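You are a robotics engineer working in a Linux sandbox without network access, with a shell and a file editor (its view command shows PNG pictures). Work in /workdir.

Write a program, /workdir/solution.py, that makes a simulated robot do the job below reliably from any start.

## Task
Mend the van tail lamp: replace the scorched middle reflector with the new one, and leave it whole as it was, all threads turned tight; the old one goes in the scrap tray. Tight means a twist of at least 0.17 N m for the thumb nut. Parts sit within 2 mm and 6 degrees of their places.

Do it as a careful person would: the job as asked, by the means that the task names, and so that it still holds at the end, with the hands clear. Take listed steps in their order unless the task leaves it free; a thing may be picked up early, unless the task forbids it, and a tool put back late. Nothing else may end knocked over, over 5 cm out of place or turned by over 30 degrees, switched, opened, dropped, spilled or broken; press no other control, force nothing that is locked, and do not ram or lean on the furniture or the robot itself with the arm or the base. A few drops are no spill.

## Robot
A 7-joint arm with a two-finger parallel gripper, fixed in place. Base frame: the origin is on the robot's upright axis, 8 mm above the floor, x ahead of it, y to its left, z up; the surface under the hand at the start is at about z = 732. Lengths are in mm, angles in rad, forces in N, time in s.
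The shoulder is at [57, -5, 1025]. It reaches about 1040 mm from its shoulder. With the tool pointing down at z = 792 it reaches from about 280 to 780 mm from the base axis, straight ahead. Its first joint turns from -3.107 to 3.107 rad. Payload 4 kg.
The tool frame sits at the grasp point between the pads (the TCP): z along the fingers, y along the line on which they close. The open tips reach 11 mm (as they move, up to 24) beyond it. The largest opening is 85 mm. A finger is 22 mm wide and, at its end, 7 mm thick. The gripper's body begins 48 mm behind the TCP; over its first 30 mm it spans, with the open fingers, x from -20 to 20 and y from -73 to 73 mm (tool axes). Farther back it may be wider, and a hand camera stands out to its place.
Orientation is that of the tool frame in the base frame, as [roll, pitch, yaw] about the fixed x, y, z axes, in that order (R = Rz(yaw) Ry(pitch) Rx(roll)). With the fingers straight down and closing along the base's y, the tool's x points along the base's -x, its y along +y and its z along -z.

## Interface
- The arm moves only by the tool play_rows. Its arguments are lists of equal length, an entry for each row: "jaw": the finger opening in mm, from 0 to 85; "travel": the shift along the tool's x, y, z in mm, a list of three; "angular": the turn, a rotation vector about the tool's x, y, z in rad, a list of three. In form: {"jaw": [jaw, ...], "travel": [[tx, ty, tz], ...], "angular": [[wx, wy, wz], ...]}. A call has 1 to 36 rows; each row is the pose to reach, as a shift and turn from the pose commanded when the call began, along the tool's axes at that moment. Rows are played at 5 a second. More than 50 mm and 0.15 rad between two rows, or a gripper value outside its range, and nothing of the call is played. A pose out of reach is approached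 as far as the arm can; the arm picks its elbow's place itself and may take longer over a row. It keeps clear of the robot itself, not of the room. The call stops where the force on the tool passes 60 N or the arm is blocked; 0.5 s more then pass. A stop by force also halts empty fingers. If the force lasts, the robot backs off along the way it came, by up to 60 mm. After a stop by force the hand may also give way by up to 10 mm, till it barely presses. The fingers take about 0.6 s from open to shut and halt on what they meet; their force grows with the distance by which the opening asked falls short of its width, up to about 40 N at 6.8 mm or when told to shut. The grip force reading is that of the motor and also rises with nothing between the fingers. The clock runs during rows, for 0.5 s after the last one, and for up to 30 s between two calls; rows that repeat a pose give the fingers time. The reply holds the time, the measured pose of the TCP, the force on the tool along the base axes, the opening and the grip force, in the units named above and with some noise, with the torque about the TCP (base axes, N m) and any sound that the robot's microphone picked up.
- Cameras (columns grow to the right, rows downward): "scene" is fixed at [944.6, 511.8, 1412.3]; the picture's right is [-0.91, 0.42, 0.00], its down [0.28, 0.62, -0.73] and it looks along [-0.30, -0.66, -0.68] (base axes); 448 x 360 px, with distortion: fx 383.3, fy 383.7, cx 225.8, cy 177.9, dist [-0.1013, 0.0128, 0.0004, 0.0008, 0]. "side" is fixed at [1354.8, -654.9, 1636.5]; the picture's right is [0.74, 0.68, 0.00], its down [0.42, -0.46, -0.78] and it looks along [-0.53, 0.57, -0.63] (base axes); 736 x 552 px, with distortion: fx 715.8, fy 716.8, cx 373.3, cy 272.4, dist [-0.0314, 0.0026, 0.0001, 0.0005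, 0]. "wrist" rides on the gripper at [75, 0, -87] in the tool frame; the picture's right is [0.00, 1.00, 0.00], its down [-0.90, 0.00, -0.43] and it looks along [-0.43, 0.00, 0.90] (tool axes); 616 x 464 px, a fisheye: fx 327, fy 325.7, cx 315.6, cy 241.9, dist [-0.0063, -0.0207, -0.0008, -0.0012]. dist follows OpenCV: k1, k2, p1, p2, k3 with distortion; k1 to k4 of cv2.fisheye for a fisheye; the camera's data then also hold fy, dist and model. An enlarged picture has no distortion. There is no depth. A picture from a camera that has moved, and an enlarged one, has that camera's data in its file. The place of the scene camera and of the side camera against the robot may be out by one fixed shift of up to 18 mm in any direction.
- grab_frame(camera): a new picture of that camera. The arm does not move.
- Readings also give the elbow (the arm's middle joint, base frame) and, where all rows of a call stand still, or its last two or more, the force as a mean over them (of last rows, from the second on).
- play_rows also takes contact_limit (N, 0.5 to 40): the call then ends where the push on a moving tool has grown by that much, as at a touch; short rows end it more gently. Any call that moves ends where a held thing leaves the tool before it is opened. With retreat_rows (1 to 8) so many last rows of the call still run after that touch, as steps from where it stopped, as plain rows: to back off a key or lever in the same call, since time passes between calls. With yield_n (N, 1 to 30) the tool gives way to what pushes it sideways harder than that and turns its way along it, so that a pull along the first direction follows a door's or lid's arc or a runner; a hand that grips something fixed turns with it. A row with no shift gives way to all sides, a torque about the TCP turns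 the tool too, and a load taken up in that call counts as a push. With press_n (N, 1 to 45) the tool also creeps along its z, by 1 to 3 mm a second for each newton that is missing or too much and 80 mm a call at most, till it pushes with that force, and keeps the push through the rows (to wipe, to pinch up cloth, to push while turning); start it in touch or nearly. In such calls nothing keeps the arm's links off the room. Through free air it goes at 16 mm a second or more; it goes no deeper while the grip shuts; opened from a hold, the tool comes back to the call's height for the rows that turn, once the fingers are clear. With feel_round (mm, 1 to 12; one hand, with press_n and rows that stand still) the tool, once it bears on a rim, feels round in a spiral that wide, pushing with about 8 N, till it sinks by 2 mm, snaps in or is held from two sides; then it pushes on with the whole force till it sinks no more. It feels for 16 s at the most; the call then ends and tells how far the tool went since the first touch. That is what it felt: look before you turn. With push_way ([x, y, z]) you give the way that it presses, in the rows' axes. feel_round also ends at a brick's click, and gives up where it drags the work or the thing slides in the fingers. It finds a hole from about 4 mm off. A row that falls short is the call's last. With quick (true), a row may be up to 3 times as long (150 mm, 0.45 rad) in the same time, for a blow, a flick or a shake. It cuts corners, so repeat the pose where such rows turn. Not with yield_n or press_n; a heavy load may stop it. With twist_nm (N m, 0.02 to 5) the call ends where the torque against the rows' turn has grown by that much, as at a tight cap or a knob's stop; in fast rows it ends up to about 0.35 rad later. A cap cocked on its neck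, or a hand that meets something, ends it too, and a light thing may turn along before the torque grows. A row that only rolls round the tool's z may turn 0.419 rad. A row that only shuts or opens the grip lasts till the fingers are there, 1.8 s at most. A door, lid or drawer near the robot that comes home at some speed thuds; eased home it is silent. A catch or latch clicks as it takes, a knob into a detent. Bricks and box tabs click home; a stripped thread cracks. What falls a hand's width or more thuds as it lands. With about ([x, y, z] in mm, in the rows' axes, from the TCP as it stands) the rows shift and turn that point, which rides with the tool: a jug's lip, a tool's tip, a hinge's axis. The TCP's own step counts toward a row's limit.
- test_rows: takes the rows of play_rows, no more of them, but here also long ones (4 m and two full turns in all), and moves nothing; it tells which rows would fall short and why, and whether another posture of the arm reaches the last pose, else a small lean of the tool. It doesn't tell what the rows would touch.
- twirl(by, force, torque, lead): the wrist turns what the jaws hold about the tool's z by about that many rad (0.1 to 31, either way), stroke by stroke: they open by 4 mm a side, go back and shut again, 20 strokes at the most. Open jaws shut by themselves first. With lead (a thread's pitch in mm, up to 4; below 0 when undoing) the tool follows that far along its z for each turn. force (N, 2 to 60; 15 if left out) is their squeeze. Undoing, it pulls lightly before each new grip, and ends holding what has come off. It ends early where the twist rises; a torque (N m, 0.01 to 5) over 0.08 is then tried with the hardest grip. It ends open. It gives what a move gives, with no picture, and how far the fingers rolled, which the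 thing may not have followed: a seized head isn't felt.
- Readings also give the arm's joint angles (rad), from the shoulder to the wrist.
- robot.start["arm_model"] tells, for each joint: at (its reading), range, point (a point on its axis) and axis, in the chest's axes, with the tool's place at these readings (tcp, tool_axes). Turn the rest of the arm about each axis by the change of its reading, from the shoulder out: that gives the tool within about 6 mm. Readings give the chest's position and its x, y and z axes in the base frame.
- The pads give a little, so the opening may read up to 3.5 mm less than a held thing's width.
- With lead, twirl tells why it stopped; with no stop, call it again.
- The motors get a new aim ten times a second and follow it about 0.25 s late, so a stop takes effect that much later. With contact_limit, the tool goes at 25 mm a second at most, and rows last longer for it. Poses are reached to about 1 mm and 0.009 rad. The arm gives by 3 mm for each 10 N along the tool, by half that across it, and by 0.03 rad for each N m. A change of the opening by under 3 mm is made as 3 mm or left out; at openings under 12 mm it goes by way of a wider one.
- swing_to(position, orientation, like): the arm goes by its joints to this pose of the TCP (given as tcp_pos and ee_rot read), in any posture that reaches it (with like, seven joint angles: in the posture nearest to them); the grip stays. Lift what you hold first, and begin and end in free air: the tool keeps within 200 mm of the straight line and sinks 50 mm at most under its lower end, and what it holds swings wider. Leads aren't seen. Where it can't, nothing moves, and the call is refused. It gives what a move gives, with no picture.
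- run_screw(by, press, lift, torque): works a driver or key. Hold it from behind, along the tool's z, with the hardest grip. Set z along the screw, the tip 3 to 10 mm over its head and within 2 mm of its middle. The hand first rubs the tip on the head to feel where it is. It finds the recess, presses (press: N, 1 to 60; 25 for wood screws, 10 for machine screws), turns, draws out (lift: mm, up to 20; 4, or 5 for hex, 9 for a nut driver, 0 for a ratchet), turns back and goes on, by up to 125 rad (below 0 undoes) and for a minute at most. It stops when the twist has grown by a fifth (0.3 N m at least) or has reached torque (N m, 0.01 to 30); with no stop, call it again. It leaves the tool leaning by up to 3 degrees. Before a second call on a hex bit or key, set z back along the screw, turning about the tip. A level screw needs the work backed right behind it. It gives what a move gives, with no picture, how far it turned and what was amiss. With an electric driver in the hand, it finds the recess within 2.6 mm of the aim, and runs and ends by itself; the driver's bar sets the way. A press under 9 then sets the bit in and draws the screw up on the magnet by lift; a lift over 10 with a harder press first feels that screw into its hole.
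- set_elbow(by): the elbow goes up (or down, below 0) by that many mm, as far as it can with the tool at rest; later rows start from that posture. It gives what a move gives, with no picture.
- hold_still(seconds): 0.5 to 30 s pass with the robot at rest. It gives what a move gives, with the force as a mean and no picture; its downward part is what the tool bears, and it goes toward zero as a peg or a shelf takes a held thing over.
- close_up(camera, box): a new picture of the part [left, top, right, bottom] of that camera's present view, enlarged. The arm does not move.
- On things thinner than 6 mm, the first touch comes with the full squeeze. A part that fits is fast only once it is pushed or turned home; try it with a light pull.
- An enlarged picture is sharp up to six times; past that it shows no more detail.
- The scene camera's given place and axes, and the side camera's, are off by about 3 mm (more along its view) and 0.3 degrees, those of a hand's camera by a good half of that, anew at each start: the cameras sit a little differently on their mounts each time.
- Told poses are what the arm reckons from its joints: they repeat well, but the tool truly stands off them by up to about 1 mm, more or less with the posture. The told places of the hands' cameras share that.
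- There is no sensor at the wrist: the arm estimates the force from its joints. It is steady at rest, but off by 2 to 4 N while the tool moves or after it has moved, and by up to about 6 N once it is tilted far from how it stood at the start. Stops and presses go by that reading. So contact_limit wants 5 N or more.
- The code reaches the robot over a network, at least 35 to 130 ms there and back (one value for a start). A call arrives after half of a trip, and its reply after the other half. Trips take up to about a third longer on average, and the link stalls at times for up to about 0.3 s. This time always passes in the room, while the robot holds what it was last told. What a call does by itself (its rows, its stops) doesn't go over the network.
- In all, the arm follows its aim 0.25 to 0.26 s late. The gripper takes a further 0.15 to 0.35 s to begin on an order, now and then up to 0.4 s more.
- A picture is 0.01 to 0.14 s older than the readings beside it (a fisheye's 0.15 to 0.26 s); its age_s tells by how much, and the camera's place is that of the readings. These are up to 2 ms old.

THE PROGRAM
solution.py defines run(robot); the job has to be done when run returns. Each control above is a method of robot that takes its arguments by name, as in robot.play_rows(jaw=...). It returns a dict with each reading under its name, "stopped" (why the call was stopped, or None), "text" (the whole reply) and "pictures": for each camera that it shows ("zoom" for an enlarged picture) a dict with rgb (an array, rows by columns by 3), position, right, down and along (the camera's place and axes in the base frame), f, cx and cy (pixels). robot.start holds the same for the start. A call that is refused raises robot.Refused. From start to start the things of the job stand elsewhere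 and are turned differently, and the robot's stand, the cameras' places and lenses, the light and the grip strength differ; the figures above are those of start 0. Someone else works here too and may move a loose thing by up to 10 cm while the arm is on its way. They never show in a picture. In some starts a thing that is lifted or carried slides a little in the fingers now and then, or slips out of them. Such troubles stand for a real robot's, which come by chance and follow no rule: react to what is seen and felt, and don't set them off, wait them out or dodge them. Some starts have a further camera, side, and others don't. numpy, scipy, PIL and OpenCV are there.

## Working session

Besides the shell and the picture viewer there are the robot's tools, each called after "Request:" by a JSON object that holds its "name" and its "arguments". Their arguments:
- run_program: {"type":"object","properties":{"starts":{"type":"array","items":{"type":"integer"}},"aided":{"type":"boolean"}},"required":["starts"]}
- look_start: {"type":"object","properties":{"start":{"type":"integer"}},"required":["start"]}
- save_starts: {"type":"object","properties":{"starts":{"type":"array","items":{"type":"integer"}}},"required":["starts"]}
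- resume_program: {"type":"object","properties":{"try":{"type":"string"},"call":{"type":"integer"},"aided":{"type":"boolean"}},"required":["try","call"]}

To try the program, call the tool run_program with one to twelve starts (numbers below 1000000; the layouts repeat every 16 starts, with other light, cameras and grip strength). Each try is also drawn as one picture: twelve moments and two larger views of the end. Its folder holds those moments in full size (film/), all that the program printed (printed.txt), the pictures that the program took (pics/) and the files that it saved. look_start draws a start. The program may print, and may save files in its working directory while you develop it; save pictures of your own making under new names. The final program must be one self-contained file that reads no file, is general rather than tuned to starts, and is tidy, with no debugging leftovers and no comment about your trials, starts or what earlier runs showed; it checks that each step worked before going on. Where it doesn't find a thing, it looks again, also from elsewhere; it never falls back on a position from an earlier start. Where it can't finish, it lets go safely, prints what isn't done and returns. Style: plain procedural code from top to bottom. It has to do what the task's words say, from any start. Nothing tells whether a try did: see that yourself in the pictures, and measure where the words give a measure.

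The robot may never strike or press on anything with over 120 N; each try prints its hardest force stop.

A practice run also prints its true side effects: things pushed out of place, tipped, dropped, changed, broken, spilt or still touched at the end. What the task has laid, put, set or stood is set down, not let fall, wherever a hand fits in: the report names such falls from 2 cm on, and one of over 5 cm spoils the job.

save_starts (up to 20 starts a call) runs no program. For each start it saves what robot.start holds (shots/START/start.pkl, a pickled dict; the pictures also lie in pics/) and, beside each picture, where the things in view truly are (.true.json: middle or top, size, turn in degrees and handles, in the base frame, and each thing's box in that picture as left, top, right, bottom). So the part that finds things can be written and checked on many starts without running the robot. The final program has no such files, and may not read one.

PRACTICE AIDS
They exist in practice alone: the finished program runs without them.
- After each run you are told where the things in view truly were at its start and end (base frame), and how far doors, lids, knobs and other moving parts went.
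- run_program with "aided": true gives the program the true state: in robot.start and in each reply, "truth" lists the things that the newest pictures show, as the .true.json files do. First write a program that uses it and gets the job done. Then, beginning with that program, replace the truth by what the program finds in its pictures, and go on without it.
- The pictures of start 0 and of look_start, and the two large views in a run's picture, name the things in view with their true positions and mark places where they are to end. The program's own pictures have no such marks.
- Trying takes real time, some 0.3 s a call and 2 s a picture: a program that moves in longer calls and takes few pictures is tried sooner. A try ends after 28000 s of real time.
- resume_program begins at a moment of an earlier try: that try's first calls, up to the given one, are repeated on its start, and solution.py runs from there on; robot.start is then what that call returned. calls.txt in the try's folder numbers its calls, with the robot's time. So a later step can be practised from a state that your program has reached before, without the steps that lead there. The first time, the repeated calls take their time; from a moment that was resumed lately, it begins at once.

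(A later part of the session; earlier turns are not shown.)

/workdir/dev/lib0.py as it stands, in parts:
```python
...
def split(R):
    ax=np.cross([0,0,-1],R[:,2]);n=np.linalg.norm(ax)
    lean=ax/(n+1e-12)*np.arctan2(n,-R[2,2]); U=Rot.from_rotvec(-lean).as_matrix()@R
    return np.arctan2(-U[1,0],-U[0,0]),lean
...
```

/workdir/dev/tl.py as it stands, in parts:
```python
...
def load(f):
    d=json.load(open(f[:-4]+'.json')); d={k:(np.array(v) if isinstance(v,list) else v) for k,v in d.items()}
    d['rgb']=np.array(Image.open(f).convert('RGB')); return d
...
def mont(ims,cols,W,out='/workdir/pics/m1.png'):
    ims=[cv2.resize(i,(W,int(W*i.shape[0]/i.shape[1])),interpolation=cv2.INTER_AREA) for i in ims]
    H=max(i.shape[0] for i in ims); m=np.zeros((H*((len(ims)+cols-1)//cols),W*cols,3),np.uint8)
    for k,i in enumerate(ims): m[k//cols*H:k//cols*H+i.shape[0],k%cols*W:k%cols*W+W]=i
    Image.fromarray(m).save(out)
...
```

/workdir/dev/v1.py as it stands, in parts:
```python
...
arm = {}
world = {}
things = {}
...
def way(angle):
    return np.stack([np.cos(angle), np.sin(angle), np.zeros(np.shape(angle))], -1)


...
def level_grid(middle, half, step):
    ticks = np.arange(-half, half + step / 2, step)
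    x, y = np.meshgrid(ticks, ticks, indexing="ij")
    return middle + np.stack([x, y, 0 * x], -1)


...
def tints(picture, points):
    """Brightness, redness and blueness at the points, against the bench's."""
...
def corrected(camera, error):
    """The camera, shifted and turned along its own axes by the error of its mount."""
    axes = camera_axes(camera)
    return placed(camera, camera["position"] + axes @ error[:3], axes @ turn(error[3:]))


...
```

```bash
cd /workdir && cat src/f_handle.py src/g_steps.py; cat dev/wrap.py; cat build.sh; cat dev/ed.py; cat seg.sh; cat mkres.py
```

```text
# ------------------------------------------------------------ handling parts

def grip_offset(part, axes):
    """Where the TCP stands, from a part's place, when it holds the part."""
    pitch = length(heading_and_lean(axes)[1])
    aside = min(20 * pitch, 5.0)
    tips = (part["tips"] + (11 - aside) * np.sin(pitch)) * UP + aside * axes[:, 0]
    return tips - tip_reach(part["width"]) * axes[:, 2]


def check_grip(part):
    if abs(opening() - part["width"]) > 4:
        raise Lost("the fingers are %.0f mm apart" % opening())


def shut_on(part):
    set_jaw(0)
    check_grip(part)


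def reach_down(tcp, axes, jaw):
    """Lower the open fingers round a part."""
    move(tcp + 26 * UP, axes, jaw)
    settle(tcp + 26 * UP, axes)
    touch(26, step=5, limit=8)
    if measured()[0][2] > tcp[2] + 2.5:
        raise Lost("the fingers met something")
    settle(tcp, axes)


def grasp(name, axes):
    thing = things[name]
    reach_down(thing["place"] + grip_offset(thing["part"], axes), axes, thing["part"]["jaw"])
    shut_on(thing["part"])


def lift(part):
    """Raise the held part out of its seat, gently."""
    goal = arm["tcp"] + (part["entry"] + 12) * UP
    for _ in range(2):
        if not push(goal, step=4, contact_limit=9):
            check_grip(part)
            return
    raise Lost("it is stuck")


def lower(part, place, axes):
    """Lower the held part until it rests in its place, feeling round if it catches."""
    tcp = place + grip_offset(part, axes)
    clear = part["entry"] + 3
    for x, y in [(0, 0), (1, 0), (-1, 0), (0, 1), (0, -1), (2, 0), (-2, 0)]:
        start = tcp + clear * UP + flat(x * axes[:, 0] + y * axes[:, 1])
        push(start, axes, step=5, contact_limit=8)
        if abs(measured()[0][2] - start[2]) < 3:
            settle(start, axes, turn_slack=0.004 if part is BEZEL else 0.012)
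            touch(clear + 6)
        check_grip(part)
        level = measured()[0][2]
        if arm["tcp"][2] < level - 1:
            push(flat(arm["tcp"]) + level * UP)
        if level < tcp[2] + 2:
            return
    raise Lost("it doesn't go into its place")


def let_go(part):
    set_jaw(part["jaw"])
    move(arm["tcp"] + 30 * UP, step=10)


def carry(name, place, axes):
    """Take the held part to a place and set it down there."""
    part = things[name]["part"]
    lift(part)
    travel(place + grip_offset(part, axes), axes, discs=part["discs"])
    check_grip(part)
    remember(name, part, place, heading_and_lean(axes)[0])
    lower(part, place, axes)
    let_go(part)


def is_at(name, place, slack):
    """Look whether a part that has just been let go stands in its place."""
    thing = things[name]
    hover(place, thing["part"], arm["axes"])
    return look_closely(thing) and length(thing["place"] - place) < slack


def persist(step, name, *details):
    """Do a step with a part, and begin it anew whenever the part is lost."""
    for _ in range(5):
        try:
            return step(name, *details)
        except Lost as loss:
            print("The %s has to be taken again: %s." % (name, loss))
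            let_go(things[name]["part"])
    raise Trouble("the %s can't be handled" % name)


# ----------------------------------------------------------------- the steps

def seat_of(part):
    return over(world["lamp"], part["seat"])


def comes_up():
    """Pull lightly at the held part; tell whether it follows, and if not ease off again."""
    start, level = arm["tcp"], measured()[0][2]
    push(start + 5 * UP + 0.7 * way(bearing(start)), contact_limit=8)
    if measured()[0][2] > level + 3.5:
        return True
    push(start)
    return False


def take_nut_off(name, stud):
    place, heading = parking_place(name)
    axes = tool_axes(easy_heading(stud) - STROKE / 2)
    tcp = things[name]["place"] + grip_offset(NUT, axes)
    travel(tcp, axes)
    reach_down(tcp, axes, NUT["jaw"])
    risen = 0.0
    for _ in range(16):
        shut_on(NUT)
        rise = min(STROKE / (2 * np.pi) * THREAD_PITCH, THREAD_LENGTH - risen)
        risen += rise
        if play(roll_poses(STROKE, rise), twist_nm=1.5):
            raise Trouble("the %s is seized" % name)
        if risen > THREAD_LENGTH - 0.5 and comes_up():
            return carry(name, place, tool_axes(heading))
        set_jaw(NUT["jaw"])
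        play(roll_poses(-STROKE))
    raise Trouble("the %s doesn't come off" % name)


def take_off(name):
    """Lift a loose part off the lamp and set it on the bench."""
    place, heading = parking_place(name)
    thing = things[name]
    axes = tool_axes(thing["heading"])
    if thing["part"] is BEZEL:
        travel(thing["place"], axes)
    else:
        locate(name)
    grasp(name, axes)
    carry(name, place, tool_axes(heading))


def loosen_bulb():
    """Lever the bulb out of its socket, with the finger tips on the old reflector's rim."""
    heading = easy_heading(world["lamp"])
    axes = tool_axes(heading)
    rim = over(things["bulb"]["place"], REFLECTOR["seat"] + REFLECTOR["top"])
    tcp = rim + tip_reach(BULB["width"]) * UP - 4 * axes[:, 0]
    edge = np.array([-11, 0, tip_reach(BULB["width"])])
    for _ in range(4):
        reach_down(tcp + 3 * UP, axes, 22)
        touch(9, step=1)
        shut_on(BULB)
        level = measured()[0][2] - edge[2]
        pivot = arm["tcp"] + axes @ edge + 5 * UP + 0.7 * axes[:, 0]
        loose = False
        for pitch in np.arange(0, 0.15, 0.02):
            push(pivot - pitched(heading, pitch) @ edge, pitched(heading, pitch))
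            place, frame = measured()
            loose = heard("pop") or (place + frame @ edge)[2] > level + 3.5
            if loose:
                break
        set_jaw(BULB["jaw"])
        move(tcp + 30 * UP, axes, step=10)
        if loose:
            return
    raise Trouble("the bulb doesn't come out of its socket")


def take_bulb_out(name):
    hole = find_holder()
    pitch = needed_pitch(hole)
    locate(name)
    loosen_bulb()
    place = locate(name)["place"]
    grasp(name, pitched(easy_heading(place), pitch))
    carry(name, over(hole, HOLE["seat"]), pitched(easy_heading(hole), pitch))
    if not is_at(name, over(hole, HOLE["seat"]), 4):
        raise Lost("it doesn't stand in its holder")


def scrap(name):
    place, heading = find_tray()
    thing = locate(name)
    grasp(name, stance(thing["place"], thing["heading"]))
    carry(name, place, stance(place, heading))
    if not is_at(name, place, 8):
        raise Lost("it doesn't lie in the tray")


def find_socket(axes):
    hover(world["lamp"], SOCKET, axes)
    socket = confirm(SOCKET, world["lamp"], 3)
    if socket is None:
        raise Trouble("the bulb socket is not clear")
    return socket


def fetch(name):
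    """Take a part with the hand upright; one that stands too far off is first set nearer."""
    thing = locate(name)
    if thing["part"] is not BEZEL:
        thing["heading"] = grip_heading(name, thing["place"])
    if needed_pitch(thing["place"]):
        thing["heading"] = easy_heading(thing["place"])
        place, heading = parking_place(name)
        thing = locate(name)
        grasp(name, stance(thing["place"], thing["heading"]))
        carry(name, place, pitched(heading, needed_pitch(thing["place"])))
        thing = locate(name)
    grasp(name, tool_axes(thing["heading"]))


def put_on(name):
    """Set a loose part into its seat in the lamp."""
    part = things[name]["part"]
    fetch(name)
    carry(name, seat_of(part), tool_axes(world["along"]))
    if part is not BEZEL and not is_at(name, seat_of(part), 1.5):
        raise Lost("it doesn't sit in its place")


def press_bulb_home(socket):
    axes = tool_axes(easy_heading(socket))
    top = over(socket, BULB["seat"] + BULB["top"]) + tip_reach(0) * UP
    move(top + 12 * UP, axes)
    set_jaw(0)
    settle(top + 12 * UP, axes)
    idle = force()[2]
    touch(18)
    if measured()[0][2] > top[2] + 5:
        raise Lost("it stands on the socket's rim")
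    start = arm["tcp"]
    for _ in range(20):
        if heard("snap") or force()[2] - idle > 50:
            break
        push(arm["tcp"] - 2.5 * UP - 0.37 * axes[:, 0])
    snapped = heard("snap")
    push(start + 14 * UP, step=6)
    return snapped


def put_bulb_in(name):
    socket = find_socket(tool_axes(easy_heading(world["lamp"])))
    place = locate(name)["place"]
    pitch = needed_pitch(place)
    grasp(name, pitched(easy_heading(place), pitch))
    carry(name, over(socket, BULB["seat"] + 1.5), pitched(easy_heading(socket), pitch))
    for _ in range(3):
        if press_bulb_home(socket):
            return
        grasp(name, tool_axes(easy_heading(socket)))
        loose = comes_up()
        if loose:
            touch(10)
        let_go(BULB)
        if not loose:
            return
    raise Trouble("the bulb doesn't go home in its socket")


def tighten():
    """Give the nut its last twist; tell whether it bore well over the torque asked for."""
    for torque in TIGHT:
        arm["reply"] = arm["robot"].twirl(by=1.2, force=60, torque=torque, lead=THREAD_PITCH)
        arm["tcp"], arm["axes"] = measured()
        if "torque" in (arm["reply"]["stopped"] or ""):
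            return True
    return False


def put_nut_on(name, stud):
    fetch(name)
    axes = tool_axes(easy_heading(stud) + STROKE / 2)
    carry(name, over(stud, NUT["seat"] + THREAD_LENGTH), axes)
    reach_down(over(stud, NUT["seat"] + THREAD_LENGTH) + grip_offset(NUT, axes), axes, NUT["jaw"])
    sunk = 0.0
    for _ in range(16):
        shut_on(NUT)
        sink = min(STROKE / (2 * np.pi) * THREAD_PITCH, THREAD_LENGTH - sunk)
        sunk += sink
        seated = play(roll_poses(-STROKE, -sink), twist_nm=0.2)
        set_jaw(NUT["jaw"])
        if seated:
            play(roll_poses(1.3 - wrist_angle()))
            if tighten():
                return let_go(NUT)
        play(roll_poses(STROKE))
    raise Trouble("the %s doesn't get tight" % name)


def get_ready(robot):
    find_lamp(robot)
    measure_lamp()
    survey()
    for name, stud in zip(("first nut", "second nut"), world["studs"]):
        remember(name, NUT, over(stud, NUT["seat"]), easy_heading(stud))
    for name, part in (("bezel", BEZEL), ("lens", LENS), ("hood", HOOD), ("old reflector", SCORCHED)):
        remember(name, part, seat_of(part), world["along"])
    remember("bulb", BULB, seat_of(BULB), easy_heading(world["lamp"]))


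def run(robot):
    world.clear()
    things.clear()
    world["bench"] = USUAL_BENCH
    take_over(robot)
    get_ready(robot)
    first, second = world["studs"]
    persist(take_nut_off, "second nut", second)
    persist(take_nut_off, "first nut", first)
    for name in ("bezel", "lens", "hood"):
        persist(take_off, name)
    persist(take_bulb_out, "bulb")
    persist(scrap, "old reflector")
    persist(put_on, "new reflector")
    persist(put_bulb_in, "bulb")
    for name in ("hood", "lens", "bezel"):
        persist(put_on, name)
    persist(put_nut_on, "first nut", first)
    persist(put_nut_on, "second nut", second)
    move(over(arm["tcp"], TRAVEL_HEIGHT + 20))


# ===== DEV WRAPPER =====
import pickle, traceback, time as _time
np.set_printoptions(precision=1, suppress=True, linewidth=200, floatmode='fixed')
_L=open('log.txt','w'); _D=dict(n=0,depth=0,truth={},t=0,last=[],states={},fits=[])
def _f(v):
        for k in ('NUT','BEZEL','LENS','HOOD','BULB','REFLECTOR','SCORCHED','SOCKET','HOLE'):
            if v is globals().get(k): return k
        if 'place' in v: return _f(v['place'])+'h%.2f'%v['heading']
        return 'pic' if 'rgb' in v else 'dict'
    if isinstance(v,np.ndarray):
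        if v.shape==(3,3) and abs(np.linalg.det(v)-1)<1e-3:
            h,l=heading_and_lean(v); return 'h%.3f/%.3f'%(h,length(l))
        if v.shape==(3,): return '(%.1f %.1f %.1f)'%(v[0],v[1],v[2]-(world.get('bench',0) if v[2]>500 else 0))
        if v.ndim==2 and v.shape[1]==3: return ' '.join(map(_f,v[:6]))
        return str(v)
    if isinstance(v,(tuple,list)): return '['+' '.join(map(_f,v[:4]))+']'
    if isinstance(v,(float,np.floating)): return '%.2f'%v
    if callable(v): return v.__name__
    return str(v)
def _log(*a): print('%4d %5.0f'%(_D['n'],_D['t']),' '*_D['depth']+' '.join(map(_f,a)),file=_L,flush=True)
class _Proxy:
    def __init__(s,r): s.r=r; s.start=r.start; s.Refused=r.Refused
    def __getattr__(s,k):
        def f(**kw):
            r=getattr(s.r,k)(**kw); _D['n']+=1
            if 'tcp_pos' in r:
                _D['t']=r['time_s']
                _log('.',k[:4],len(kw.get('jaw',[])),*['%s=%s'%(a[:5],b) for a,b in kw.items() if a in('contact_limit','twist_nm')],np.array(r['tcp_pos']),'e',(np.array(r['tcp_pos'])-arm['tcp']-arm['axes']@kw['travel'][-1]) if 'travel' in kw else '',Rotation.from_euler('xyz',r['ee_rot']).as_matrix(),'F',r.get('mean force',r['force']),'Mz',r['moment'][2],'w',r['grip_width'],'g',r['grasp_force'],'j7',r['joint angles'][6],('HEARD '+str(r['heard'])) if r.get('heard') else '',('STOP '+r['stopped'][:70]) if r['stopped'] else '')
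            if 'truth' in r:
                _D['last']=r['truth']
                for t in r['truth']:
                    c=np.array(t.get('centre',t.get('top')),float); old=_D['truth'].setdefault(t['name'],[])
                    if not any(length(c-o)<2.5 and abs(t.get('tilt',0)-ti)<4 for o,ti in old[-3:]):
                        old.append((c,t.get('tilt',0))); _log('TRUTH',t['name'],c,'yaw',t.get('yaw'),'tilt',t.get('tilt'))
            return r
        return f
def _trace(name):
    fn=globals()[name]
    def g(*a,**k):
        if name=='persist':
            _D['states'][_D['n']]=pickle.dumps(({k:v for k,v in arm.items() if k not in('robot',)},{k:(np.float32(v) if k in('taken','tall') else v) for k,v in world.items() if k!='grid'},world['grid'][len(world['grid'])//2,len(world['grid'])//2],{n:dict(t,part=[k for k,v in globals().items() if v is t['part'] and k.isupper()][0]) for n,t in things.items()}))
        _log('>'+name,*a); _D['depth']+=1
        try: r=fn(*a,**k)
        except Exception as e:
            _D['depth']-=1; _log('!'+name,repr(e)); raise
        _D['depth']-=1
        if r is not None: _log('<'+name,r)
        return r
    g.__name__=name; globals()[name]=g
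for _n in 'persist survey measure_lamp parking_place locate search_part find_holder find_tray grasp lower lift loosen_bulb press_bulb_home comes_up is_at find_socket settle travel in_hand tighten recover stand_up set_back'.split():
    if _n in globals(): _trace(_n)
def _quiet(name):
    fn=globals()[name]
    def g(*a,**k):
        _D['in']=_D.get('in',0)+1; r=fn(*a,**k); _D['in']-=1
        if not _D['in']:
            e=''
            if name.startswith('match'):
                if a[4]>0.3 and r[1]>0.2: return r
                c=[(length(flat(np.array(t['centre'])-r[0])),t) for t in _D['last'] if 'centre' in t]
                if c: d,t=min(c,key=lambda q:q[0]); e='err %s %s'%(t['name'],(r[0]-t['centre'])[:2])
                _D['fits'].append((_D['n'],{k:v for k,v in a[0].items() if k!='rgb'},a[1],a[2],r,_D['last'],world['bench']))
            _log('='+name,r,e)
        return r
    globals()[name]=g
for _n in 'match_rings match_in_depth likely_places spot_lamp spot_tray best_stopover'.split(): _quiet(_n)
def _restore(robot,blob,n):
    a,w,mid,t=pickle.loads(blob); arm.update(a,robot=robot); world.update(w); world['grid']=level_grid(mid,640,4)
    things.update({n:dict(v,part=globals()[v['part']]) for n,v in t.items()}); _D['n']=n
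_run=run
def run(robot):
    t=_time.process_time()
    try: (globals().get('_resume') or _run)(_Proxy(robot))
    except Exception: print(traceback.format_exc()[-700:]); _log(traceback.format_exc())
    _log('bench',world.get('bench'),'mount',list(arm['mount_error'][:3]),'cpu',_time.process_time()-t)
    pickle.dump((_D['states'],_D['fits']),open('states.pkl','wb'))
#!/bin/bash
# build.sh [final | extra files]
cd /workdir
if [ "$1" = final ]; then cat src/*.py > solution.py; else cat src/*.py dev/wrap.py "$@" > solution.py; fi
python3 -c "import ast;ast.parse(open('solution.py').read())"; wc -l solution.py
import glob,re
def _files(): return sorted(glob.glob('/workdir/src/*.py'))
def rep(old,new):
    hit=[f for f in _files() if old in open(f).read()]
    assert len(hit)==1 and open(hit[0]).read().count(old)==1,(old,hit)
    s=open(hit[0]).read().replace(old,new); open(hit[0],'w').write(s)
def _span(name):
    for f in _files():
        s=open(f).read(); m=re.search(r'^def %s\(.*?(?=\n\n\n|\n*\Z)'%name,s,re.S|re.M)
        if m: return f,s,m
    raise KeyError(name)
def fn(name,new):
    """replace the function (new may hold several functions; empty deletes)"""
    f,s,m=_span(name)
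    new=new.strip('\n')
    open(f,'w').write(s[:m.start()]+new+s[m.end():] if new else s[:m.start()-3]+s[m.end():])
def after(name,new):
    f,s,m=_span(name); open(f,'w').write(s[:m.end()]+'\n\n\n'+new.strip('\n')+s[m.end():])
#!/bin/bash
# seg.sh run from to [width]
awk -v a=$2 -v b=$3 '$1>=a && $1<=b' /workdir/runs/$1/log.txt | grep -v "settle\|>travel\|best_stopover None\|>lift\|>grasp" | sed -e 's/  */ /g' -e 's/\. play/./' -e 's/\(\.[0-9]\)0\([] ]\)/\1\2/g' -e 's/STOP .*row \([0-9]*\): /STOP\1 /' | cut -c1-${4:-150}
# mkres.py run state_call body_file : builds solution.py that restores the program's state and runs body
import sys,pickle,base64,zlib,subprocess
st,_=pickle.load(open(f'/workdir/runs/{sys.argv[1]}/states.pkl','rb'))
n=int(sys.argv[2]); k=max(c for c in st if c<=n)
body=''.join('    '+l for l in open(sys.argv[3]))
extra="" if k==n else "    arm['reply']=robot.start; arm['tcp'],arm['axes']=measured(); arm['jaw']=0 if robot.start['grasp_force']>10 else robot.start['grip_width']\n"
open('/tmp/res.py','w').write(f"\nimport base64,zlib\ndef _resume(robot):\n    _restore(robot,zlib.decompress(base64.b64decode({base64.b64encode(zlib.compress(st[k]))!r})),{n})\n"+extra+body)
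subprocess.run(['/workdir/build.sh','/tmp/res.py']); print(sorted(st))
```

```bash
cd /workdir; ls runs; cat dev/tl.py; cat dev/t6.py
```

```text
002_start14
003_start14
004_start14
005_start14
006_start14
007_start14
008_start14
009_start14
010_start14
011_start14
012_start14
013_start14
014_start14
015_start14
018_start0
018_start1
018_start10
018_start105
018_start13
018_start8
019_start0
019_start14
020_start0
021_start0
022_start1
022_start10
022_start11
022_start12
022_start13
022_start2
022_start3
022_start4
022_start5
022_start6
022_start7
022_start9
import sys,json,pickle,glob,time
from PIL import Image
EDGE_NOISE=0.008
for f in sorted(glob.glob('/workdir/src/*.py')): exec(open(f).read())
np.set_printoptions(precision=2,suppress=True,linewidth=200)
def load(f):
    d=json.load(open(f[:-4]+'.json')); d={k:(np.array(v) if isinstance(v,list) else v) for k,v in d.items()}
    d['rgb']=np.array(Image.open(f).convert('RGB')); return d
def draw(pic,rings,place,im=None,col=(0,255,0)):
    im=np.ascontiguousarray(pic['rgb']).copy() if im is None else im
    for r,h in rings:
        for p in project(pic,np.array([place+h*UP+r*way(a) for a in np.linspace(0,2*np.pi,48)])):
            cv2.circle(im,tuple(int(v*16) for v in p),20,col,-1,cv2.LINE_AA,4)
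    return im
def mont(ims,cols,W,out='/workdir/pics/m1.png'):
    ims=[cv2.resize(i,(W,int(W*i.shape[0]/i.shape[1])),interpolation=cv2.INTER_AREA) for i in ims]
    H=max(i.shape[0] for i in ims); m=np.zeros((H*((len(ims)+cols-1)//cols),W*cols,3),np.uint8)
    for k,i in enumerate(ims): m[k//cols*H:k//cols*H+i.shape[0],k%cols*W:k%cols*W+W]=i
    Image.fromarray(m).save(out)
def rz_map(pics,place,rmax,zs,step=0.1):
    """score over (z, r) for a known axis"""
    out=0
    for pic in pics:
        M=[]
        for z in zs:
            g=level_grid(place+z*UP,rmax+1,step); f=edge_field(pic,g)
            s=(g-place)[...,0]+1j*(g-place)[...,1]
            v=(f*np.exp(-2j*np.angle(s))).real; b=np.round(abs(s)/step).astype(int).ravel()
            M.append((np.bincount(b,v.ravel())/np.maximum(np.bincount(b),1))[:int(rmax/step)])
        out=out+np.array(M)/len(pics)
    pk=(out==ndimage.maximum_filter(out,(7,5)))&(out>0.25)
    return sorted([(round(j*step,2),round(float(zs[i]),2),round(float(out[i,j]),2)) for i,j in zip(*np.where(pk)) if j*step>1],key=lambda t:-t[2])[:12]
exec(open('/workdir/dev/tl.py').read())
ims=[]
for run in sys.argv[1:]:
    st,_=pickle.load(open(f'runs/{run}/states.pkl','rb')); ks=sorted(st)
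    a,w,mid,t=pickle.loads(st[ks[min(6,len(ks)-1)]]); world.update(w); world['grid']=level_grid(mid,640,4)
    im=np.zeros(world['grid'].shape,np.uint8)+255; im[world['taken']<0]=150; im[world['tall']<0]=60
    im=cv2.resize(im,None,fx=2,fy=2,interpolation=0)
    for n,v in t.items():
        for m,r in zip(*outline(globals()[v['part']]['discs'],v['place'],v['heading'])): cv2.circle(im,tuple(int(v) for v in ((m-world['grid'][0,0])/2)[1::-1]),int(r/2),(255,0,0),1)
    ims.append(im)
mont(ims,3,500)
```

View /workdir/start0/pics/000_wrist.png

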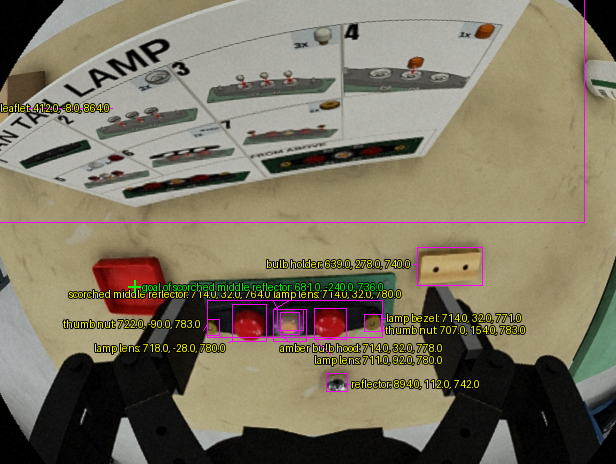

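```bash
cd /workdir && ls runs/022_start10 runs/022_start10/pics | head -80; grep -n "TRUTH" runs/022_start10/log.txt | head -30; cat shots/10/pics/*wrist.true.json | head -c 2500
```

```text
runs/022_start10:
calls.txt
film
film.png
log.txt
pics
printed.txt
solution.py
states.pkl

runs/022_start10/pics:
000_scene.json
000_scene.png
000_side.json
000_side.png
000_wrist.json
000_wrist.png
001_wrist.json
001_wrist.png
006_wrist.json
006_wrist.png
008_zoom.json
008_zoom.png
015_zoom.json
015_zoom.png
018_zoom.json
018_zoom.png
020_zoom.json
020_zoom.png
023_zoom.json
023_zoom.png
026_zoom.json
026_zoom.png
031_wrist.json
031_wrist.png
033_wrist.json
033_wrist.png
036_wrist.json
036_wrist.png
038_wrist.json
038_wrist.png
041_wrist.json
041_wrist.png
043_wrist.json
043_wrist.png
046_wrist.json
046_wrist.png
051_wrist.json
051_wrist.png
118_wrist.json
118_wrist.png
184_wrist.json
184_wrist.png
210_wrist.json
210_wrist.png
213_zoom.json
213_zoom.png
239_wrist.json
239_wrist.png
242_zoom.json
242_zoom.png
261_zoom.json
261_zoom.png
265_zoom.json
265_zoom.png
284_zoom.json
284_zoom.png
301_zoom.json
301_zoom.png
306_wrist.json
306_wrist.png
310_zoom.json
310_zoom.png
332_zoom.json
332_zoom.png
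337_zoom.json
337_zoom.png
340_wrist.json
340_wrist.png
343_zoom.json
1:   1     0 TRUTH reflector (853.0 68.0 12.0) yaw 122.00 tilt 0
2:   1     0 TRUTH amber bulb hood (747.0 -59.0 49.0) yaw 90.00 tilt 0
3:   1     0 TRUTH lamp lens (747.0 -119.0 51.0) yaw 90.00 tilt 0
4:   1     0 TRUTH lamp lens (747.0 -59.0 51.0) yaw 90.00 tilt 0
5:   1     0 TRUTH lamp lens (748.0 1.0 51.0) yaw 90.00 tilt 0
6:   1     0 TRUTH lamp bezel (747.0 -59.0 42.0) yaw 90.00 tilt 0
7:   1     0 TRUTH thumb nut (746.0 -181.0 53.0) yaw 90.00 tilt 0
8:   1     0 TRUTH thumb nut (748.0 63.0 53.0) yaw 90.00 tilt 0
9:   1     0 TRUTH scorched middle reflector (747.0 -59.0 34.0) yaw 90.00 tilt 0
10:   1     0 TRUTH lamp scrap (695.0 -329.0 6.0) yaw 90.00 tilt None
11:   1     0 TRUTH leaflet (511.0 31.0 135.0) yaw 98.00 tilt 0
16:   4    11 TRUTH bulb holder (689.0 191.0 10.0) yaw 90.00 tilt 0
17:   4    11 TRUTH scrap tray (695.0 -329.0 17.0) yaw 90.00 tilt 0
39:  23    50  TRUTH spray can (361.0 474.0 99.6) yaw 90.00 tilt 0
43:  29    61  TRUTH parts box (354.0 -536.0 49.6) yaw 90.00 tilt 0
85:  56   118  TRUTH thumb nut (748.0 63.0 53.6) yaw -166.00 tilt 0
102:  72   169  TRUTH thumb nut (748.0 63.0 56.6) yaw -145.00 tilt 0
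104:  73   170  TRUTH thumb nut (746.0 -181.0 50.6) yaw 90.00 tilt 0
110:  77   183   TRUTH thumb nut (749.0 63.0 61.6) yaw 129.00 tilt 0
114:  78   185   TRUTH thumb nut (749.0 63.0 82.6) yaw 129.00 tilt 0
117:  79   186   TRUTH thumb nut (749.0 62.0 89.6) yaw 129.00 tilt 0
120:  80   190   TRUTH thumb nut (746.0 -181.0 50.6) yaw 90.00 tilt 0
121:  80   190   TRUTH thumb nut (667.0 61.0 89.6) yaw -8.00 tilt 0
124:  81   193   TRUTH thumb nut (668.0 61.0 17.6) yaw -8.00 tilt 0
131:  86   199   TRUTH thumb nut (667.0 61.0 6.6) yaw -8.00 tilt 0
133:  87   200  TRUTH thumb nut (746.0 -181.0 50.6) yaw 90.00 tilt 0
169: 114   253  TRUTH thumb nut (746.0 -181.0 53.6) yaw -164.00 tilt 0
186: 130   304  TRUTH thumb nut (746.0 -181.0 56.6) yaw -145.00 tilt 0
187: 130   304  TRUTH thumb nut (667.0 61.0 6.6) yaw -8.00 tilt 0
194: 135   318   TRUTH thumb nut (747.0 -181.0 62.6) yaw 130.00 tilt 0
{"time_s": 0.0, "things": [{"name": "reflector", "centre": [853.0, 68.0, 752.0], "size": [40.0, 40.0, 20.0], "yaw": 122.0, "tilt": 0, "foot_top_z": [742.0, 762.0], "box": [292, 375, 312, 392]}, {"name": "amber bulb hood", "centre": [747.0, -59.0, 789.0], "size": [25.0, 25.0, 27.0], "yaw": 90.0, "tilt": 0, "foot_top_z": [775.0, 802.0], "box": [219, 347, 236, 366]}, {"name": "lamp lens", "centre": [747.0, -119.0, 791.0], "size": [53.0, 53.0, 33.0], "yaw": 90.0, "tilt": 0, "foot_top_z": [774.0, 807.0], "box": [189, 344, 209, 369]}, {"name": "lamp lens", "centre": [747.0, -59.0, 791.0], "size": [53.0, 53.0, 33.0], "yaw": 90.0, "tilt": 0, "foot_top_z": [774.0, 807.0], "box": [212, 345, 241, 371]}, {"name": "lamp lens", "centre": [748.0, 1.0, 791.0], "size": [53.0, 53.0, 33.0], "yaw": 90.0, "tilt": 0, "foot_top_z": [774.0, 807.0], "box": [246, 342, 276, 373]}, {"name": "lamp bezel", "centre": [747.0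, -59.0, 782.0], "size": [278.0, 58.0, 9.0], "yaw": 90.0, "tilt": 0, "foot_top_z": [777.0, 786.0], "box": [199, 339, 307, 369]}, {"name": "thumb nut", "centre": [746.0, -181.0, 793.0], "size": [24.0, 24.0, 14.0], "yaw": 90.0, "tilt": 0, "foot_top_z": [786.0, 800.0]}, {"name": "thumb nut", "centre": [748.0, 63.0, 793.0], "size": [24.0, 24.0, 14.0], "yaw": 90.0, "tilt": 0, "foot_top_z": [786.0, 800.0], "box": [289, 356, 305, 369]}, {"name": "scorched middle reflector", "centre": [747.0, -59.0, 774.0], "size": [40.0, 40.0, 20.0], "yaw": 90.0, "tilt": 0, "foot_top_z": [764.0, 784.0], "box": [216, 345, 240, 362]}, {"name": "lamp scrap", "top": [695.0, -329.0, 746.0], "size": [124.0, 94.0], "yaw": 90.0}, {"name": "leaflet", "centre": [511.0, 31.0, 875.0], "size": [420.0, 193.0, 265.0], "yaw": 98.0, "tilt": 0, "foot_top_z": [742.0, 1008.0], "box": [30, 147, 509, 317]}]}
```

```bash
cd /workdir && cat mont.py && python3 - <<'E'
exec(open('/workdir/dev/tl.py').read())
fs=sorted(glob.glob('runs/022_start10/pics/*_wrist.png'))[3:10]
print(fs)
mont([load(f)['rgb'] for f in fs]+[load('runs/022_start10/pics/000_side.png')['rgb'],load('runs/022_start10/pics/000_scene.png')['rgb']],3,560)
E
```

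```text
import sys
from PIL import Image, ImageDraw
# mont.py out cols width files...
out,cols,W=sys.argv[1],int(sys.argv[2]),int(sys.argv[3]); fs=sys.argv[4:]
ims=[Image.open(f).convert('RGB') for f in fs]
ims=[i.resize((W,int(i.size[1]*W/i.size[0])),Image.LANCZOS) for i in ims]
H=max(i.size[1] for i in ims); rows=(len(ims)+cols-1)//cols
m=Image.new('RGB',(W*cols,H*rows))
for k,i in enumerate(ims):
    ImageDraw.Draw(i).text((3,3),'/'.join(x for x in fs[k].split('/')[-3:] if x!='pics')[:-4],fill=(0,255,255))
    m.paste(i,((k%cols)*W,(k//cols)*H))
m.save(out)
['runs/022_start10/pics/031_wrist.png', 'runs/022_start10/pics/033_wrist.png', 'runs/022_start10/pics/036_wrist.png', 'runs/022_start10/pics/038_wrist.png', 'runs/022_start10/pics/041_wrist.png', 'runs/022_start10/pics/043_wrist.png', 'runs/022_start10/pics/046_wrist.png']
```

View /workdir/pics/m1.png

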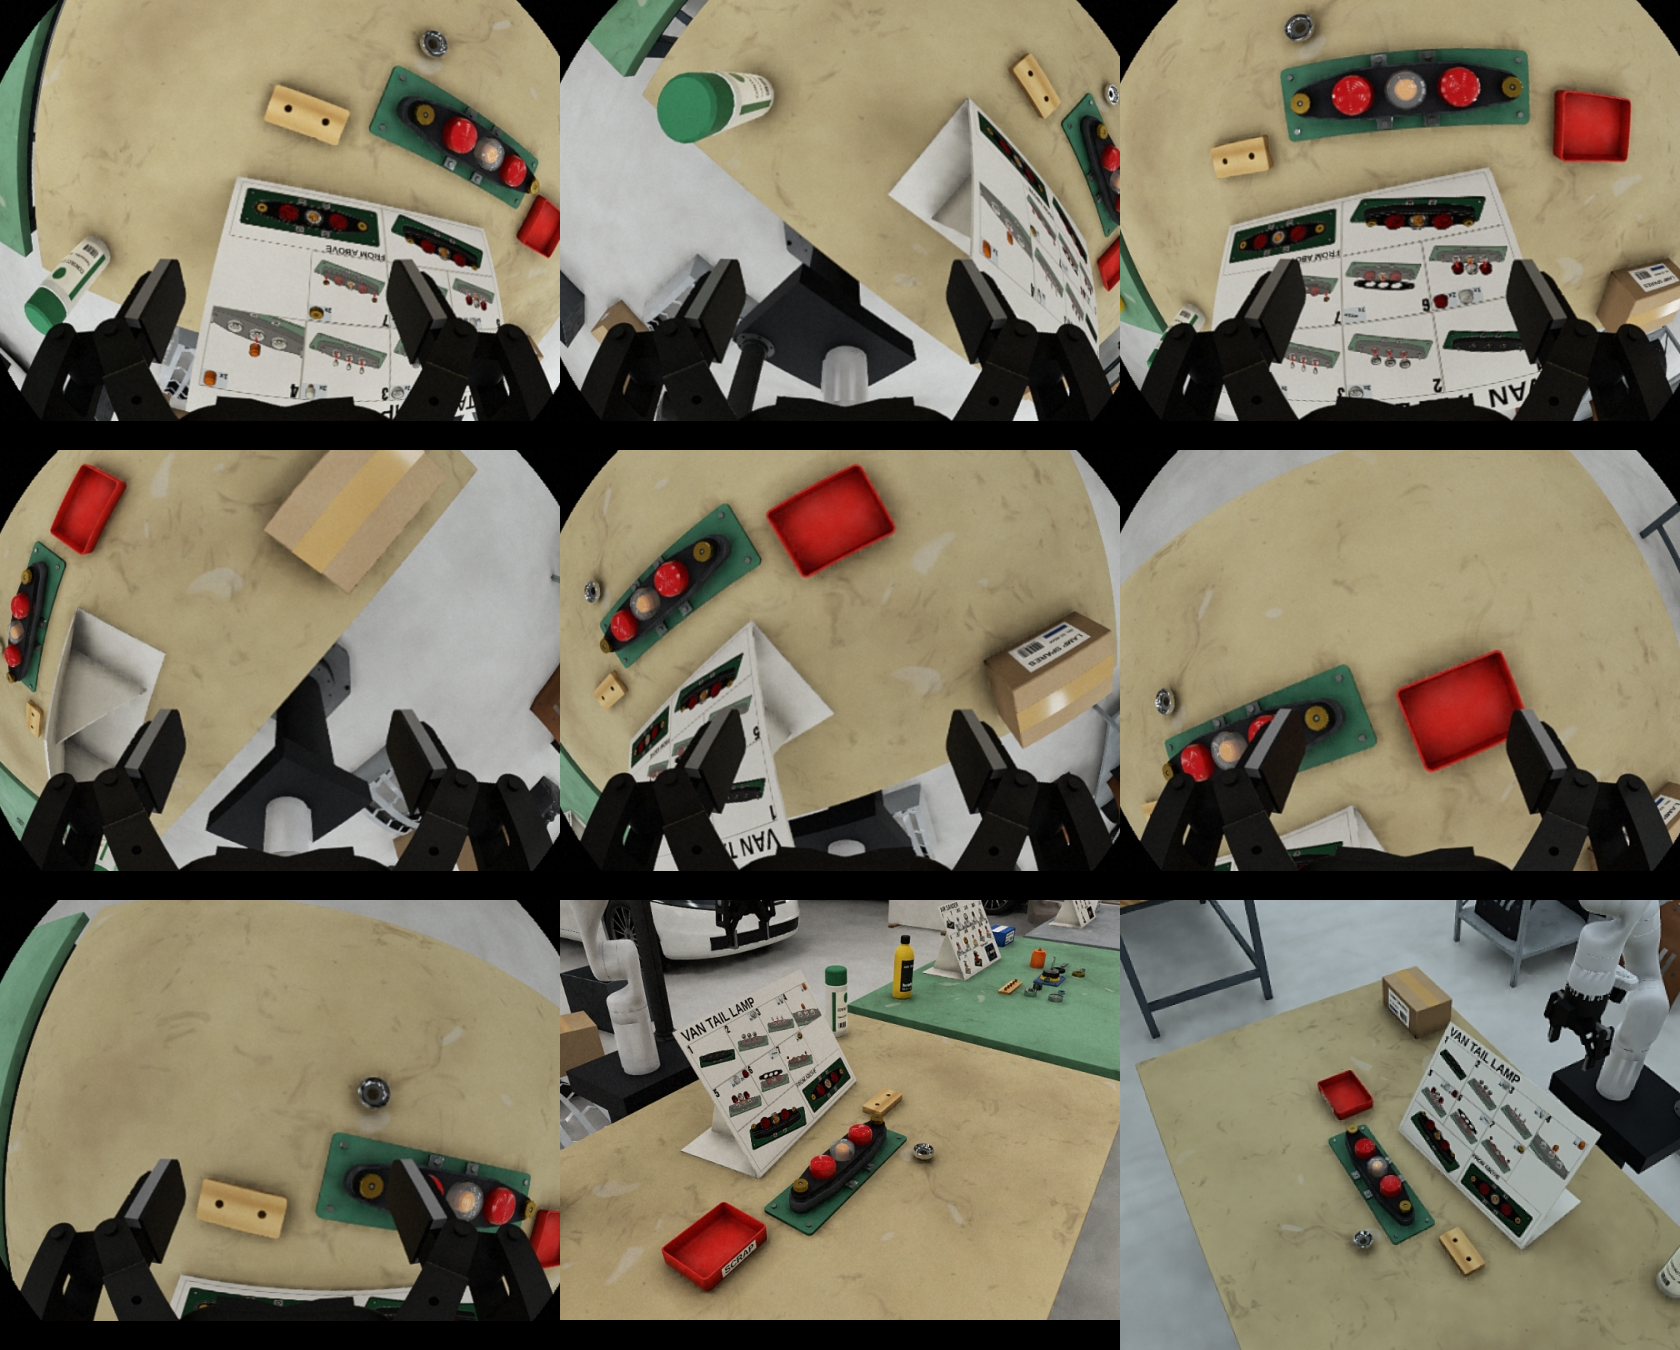

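```bash
cd /workdir && cat > dev/t7.py <<'E'
exec(open('/workdir/dev/tl.py').read())
import os,re
def load_run(run):
    st,fits=pickle.load(open(f'runs/{run}/states.pkl','rb')); k=min(st)
    a,w,mid,t=pickle.loads(st[k]); world.clear(); world.update(w); world['grid']=level_grid(mid,640,4); arm.update(a)
    things.clear(); things.update({n:dict(v,part=globals()[v['part']]) for n,v in t.items()})
    fs=[f for f in sorted(glob.glob(f'runs/{run}/pics/*_wrist.png')) if int(os.path.basename(f).split('_')[0])<=k][-7:]
    pics=[corrected(load(f),a['mount_error']) for f in fs]
    s=run.split('start')[1]; tr={}
    for f in glob.glob(f'shots/{s}/pics/*.true.json'):
        for t in json.load(open(f))['things']: tr[t['name']]=t
    for f in fits:
        if f[0]<=k:
            for t in f[5]: tr.setdefault(t['name'],t)
    return pics,tr
def foot(t,grid,m=0):
    o=grid-np.array(t['centre']); a=np.radians(t['yaw'])
    return (abs(o@way(a))<t['size'][0]/2+m)&(abs(o@way(a+np.pi/2))<t['size'][1]/2+m)
RUNS=[os.path.basename(r) for r in sorted(glob.glob('runs/019_*')+glob.glob('runs/022_*'))]
E
cat > /tmp/a.py <<'E'
exec(open('/workdir/dev/t7.py').read())
ims=[]
for run in ['022_start10','022_start9','022_start13']:
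    pics,tr=load_run(run); g=world['grid']
    for k in (2,3,4):
        t=tints(pics[k],g)
        im=np.uint8(np.clip(128+np.stack([t[...,1]*1200,t[...,0]*100,t[...,2]*600],-1),0,255)); ims.append(im)
mont(ims,3,560)
for run in RUNS:
    pics,tr=load_run(run); g=world['grid']
    L=tr['leaflet']; a=np.radians(L['yaw']); o=g-np.array(L['centre']); n=way(a+np.pi/2); n=n*np.sign(n@(world['lamp']-L['centre']))
    front=(abs(o@way(a))<200)&(o@n>50)&(o@n<92); near=(abs(o@way(a))<200)&(o@n>104)&(o@n<140)
    t=tints(pics[2],g); br=t[...,0]>-0.3
    print(run,'leaf',np.percentile(t[front&br],[10,50],axis=0).T[1:].ravel(),'near',np.percentile(t[near&br],[2,50,98],axis=0).T[1:].ravel(), 'box' , np.percentile(tints(pics[3],g)[foot(tr['parts box'],g)],[10,50,90],axis=0).T.ravel() if 'parts box' in tr else '', (np.array(tr['parts box']['centre'])-world['lamp']) if 'parts box' in tr else '')
E
python3 /tmp/a.py
```

```text
019_start0 leaf [-0.08 -0.07  0.21  0.23] near [-0.01  0.01  0.03 -0.05 -0.02  0.01] box  
019_start14 leaf [-0.07 -0.06  0.21  0.21] near [-0.    0.01  0.03 -0.04 -0.02  0.  ] box  
022_start1 leaf [-0.07 -0.06  0.2   0.21] near [-0.    0.02  0.04 -0.05 -0.03  0.01] box [-3.11 -2.55 -2.18 -0.11 -0.04  0.04  0.09  0.21  0.28] [-408.14 -464.92   49.11]
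022_start10 leaf [-0.08 -0.07  0.21  0.22] near [-0.01  0.    0.02 -0.04 -0.01  0.01] box  
022_start11 leaf [-0.06 -0.05  0.19  0.2 ] near [-0.01  0.01  0.04 -0.05 -0.02  0.01] box  
022_start12 leaf [-0.07 -0.06  0.21  0.22] near [-0.    0.01  0.04 -0.04 -0.02  0.  ] box [-3.01 -2.66 -2.13 -0.15 -0.08  0.    0.12  0.25  0.33] [-348.27 -510.3    49.31]
022_start13 leaf [-0.07 -0.06  0.2   0.22] near [-0.01  0.01  0.04 -0.06 -0.02  0.01] box [-3.23 -2.3  -0.64 -0.14  0.    0.13 -0.04  0.13  0.31] [-372.4  -493.96   49.51]
022_start2 leaf [-0.08 -0.07  0.21  0.22] near [-0.    0.01  0.02 -0.04 -0.02  0.01] box  
022_start3 leaf [-0.08 -0.07  0.21  0.23] near [-0.01  0.    0.02 -0.04 -0.01  0.01] box  
022_start4 leaf [-0.07 -0.06  0.21  0.22] near [-0.    0.01  0.03 -0.04 -0.02  0.01] box  
022_start5 leaf [-0.07 -0.07  0.21  0.22] near [-0.01  0.01  0.02 -0.04 -0.02  0.01] box [-3.01 -2.65 -2.1  -0.16 -0.09 -0.03  0.13  0.24  0.3 ] [-345.87 -512.57   49.01]
022_start6 leaf [-0.07 -0.05  0.2   0.21] near [-0.01  0.02  0.04 -0.06 -0.02  0.  ] box [-3.01 -2.56 -2.2  -0.14 -0.06  0.02  0.1   0.22  0.31] [-341.96 -514.97   50.01]
022_start7 leaf [-0.07 -0.06  0.2   0.21] near [-0.01  0.01  0.03 -0.05 -0.02  0.01] box [-3.2  -2.38 -2.01 -0.14 -0.03  0.07  0.03  0.16  0.3 ] [-433.14 -441.07   50.21]
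022_start9 leaf [-0.07 -0.06  0.2   0.21] near [-0.01  0.01  0.03 -0.05 -0.02  0.01] box  
```

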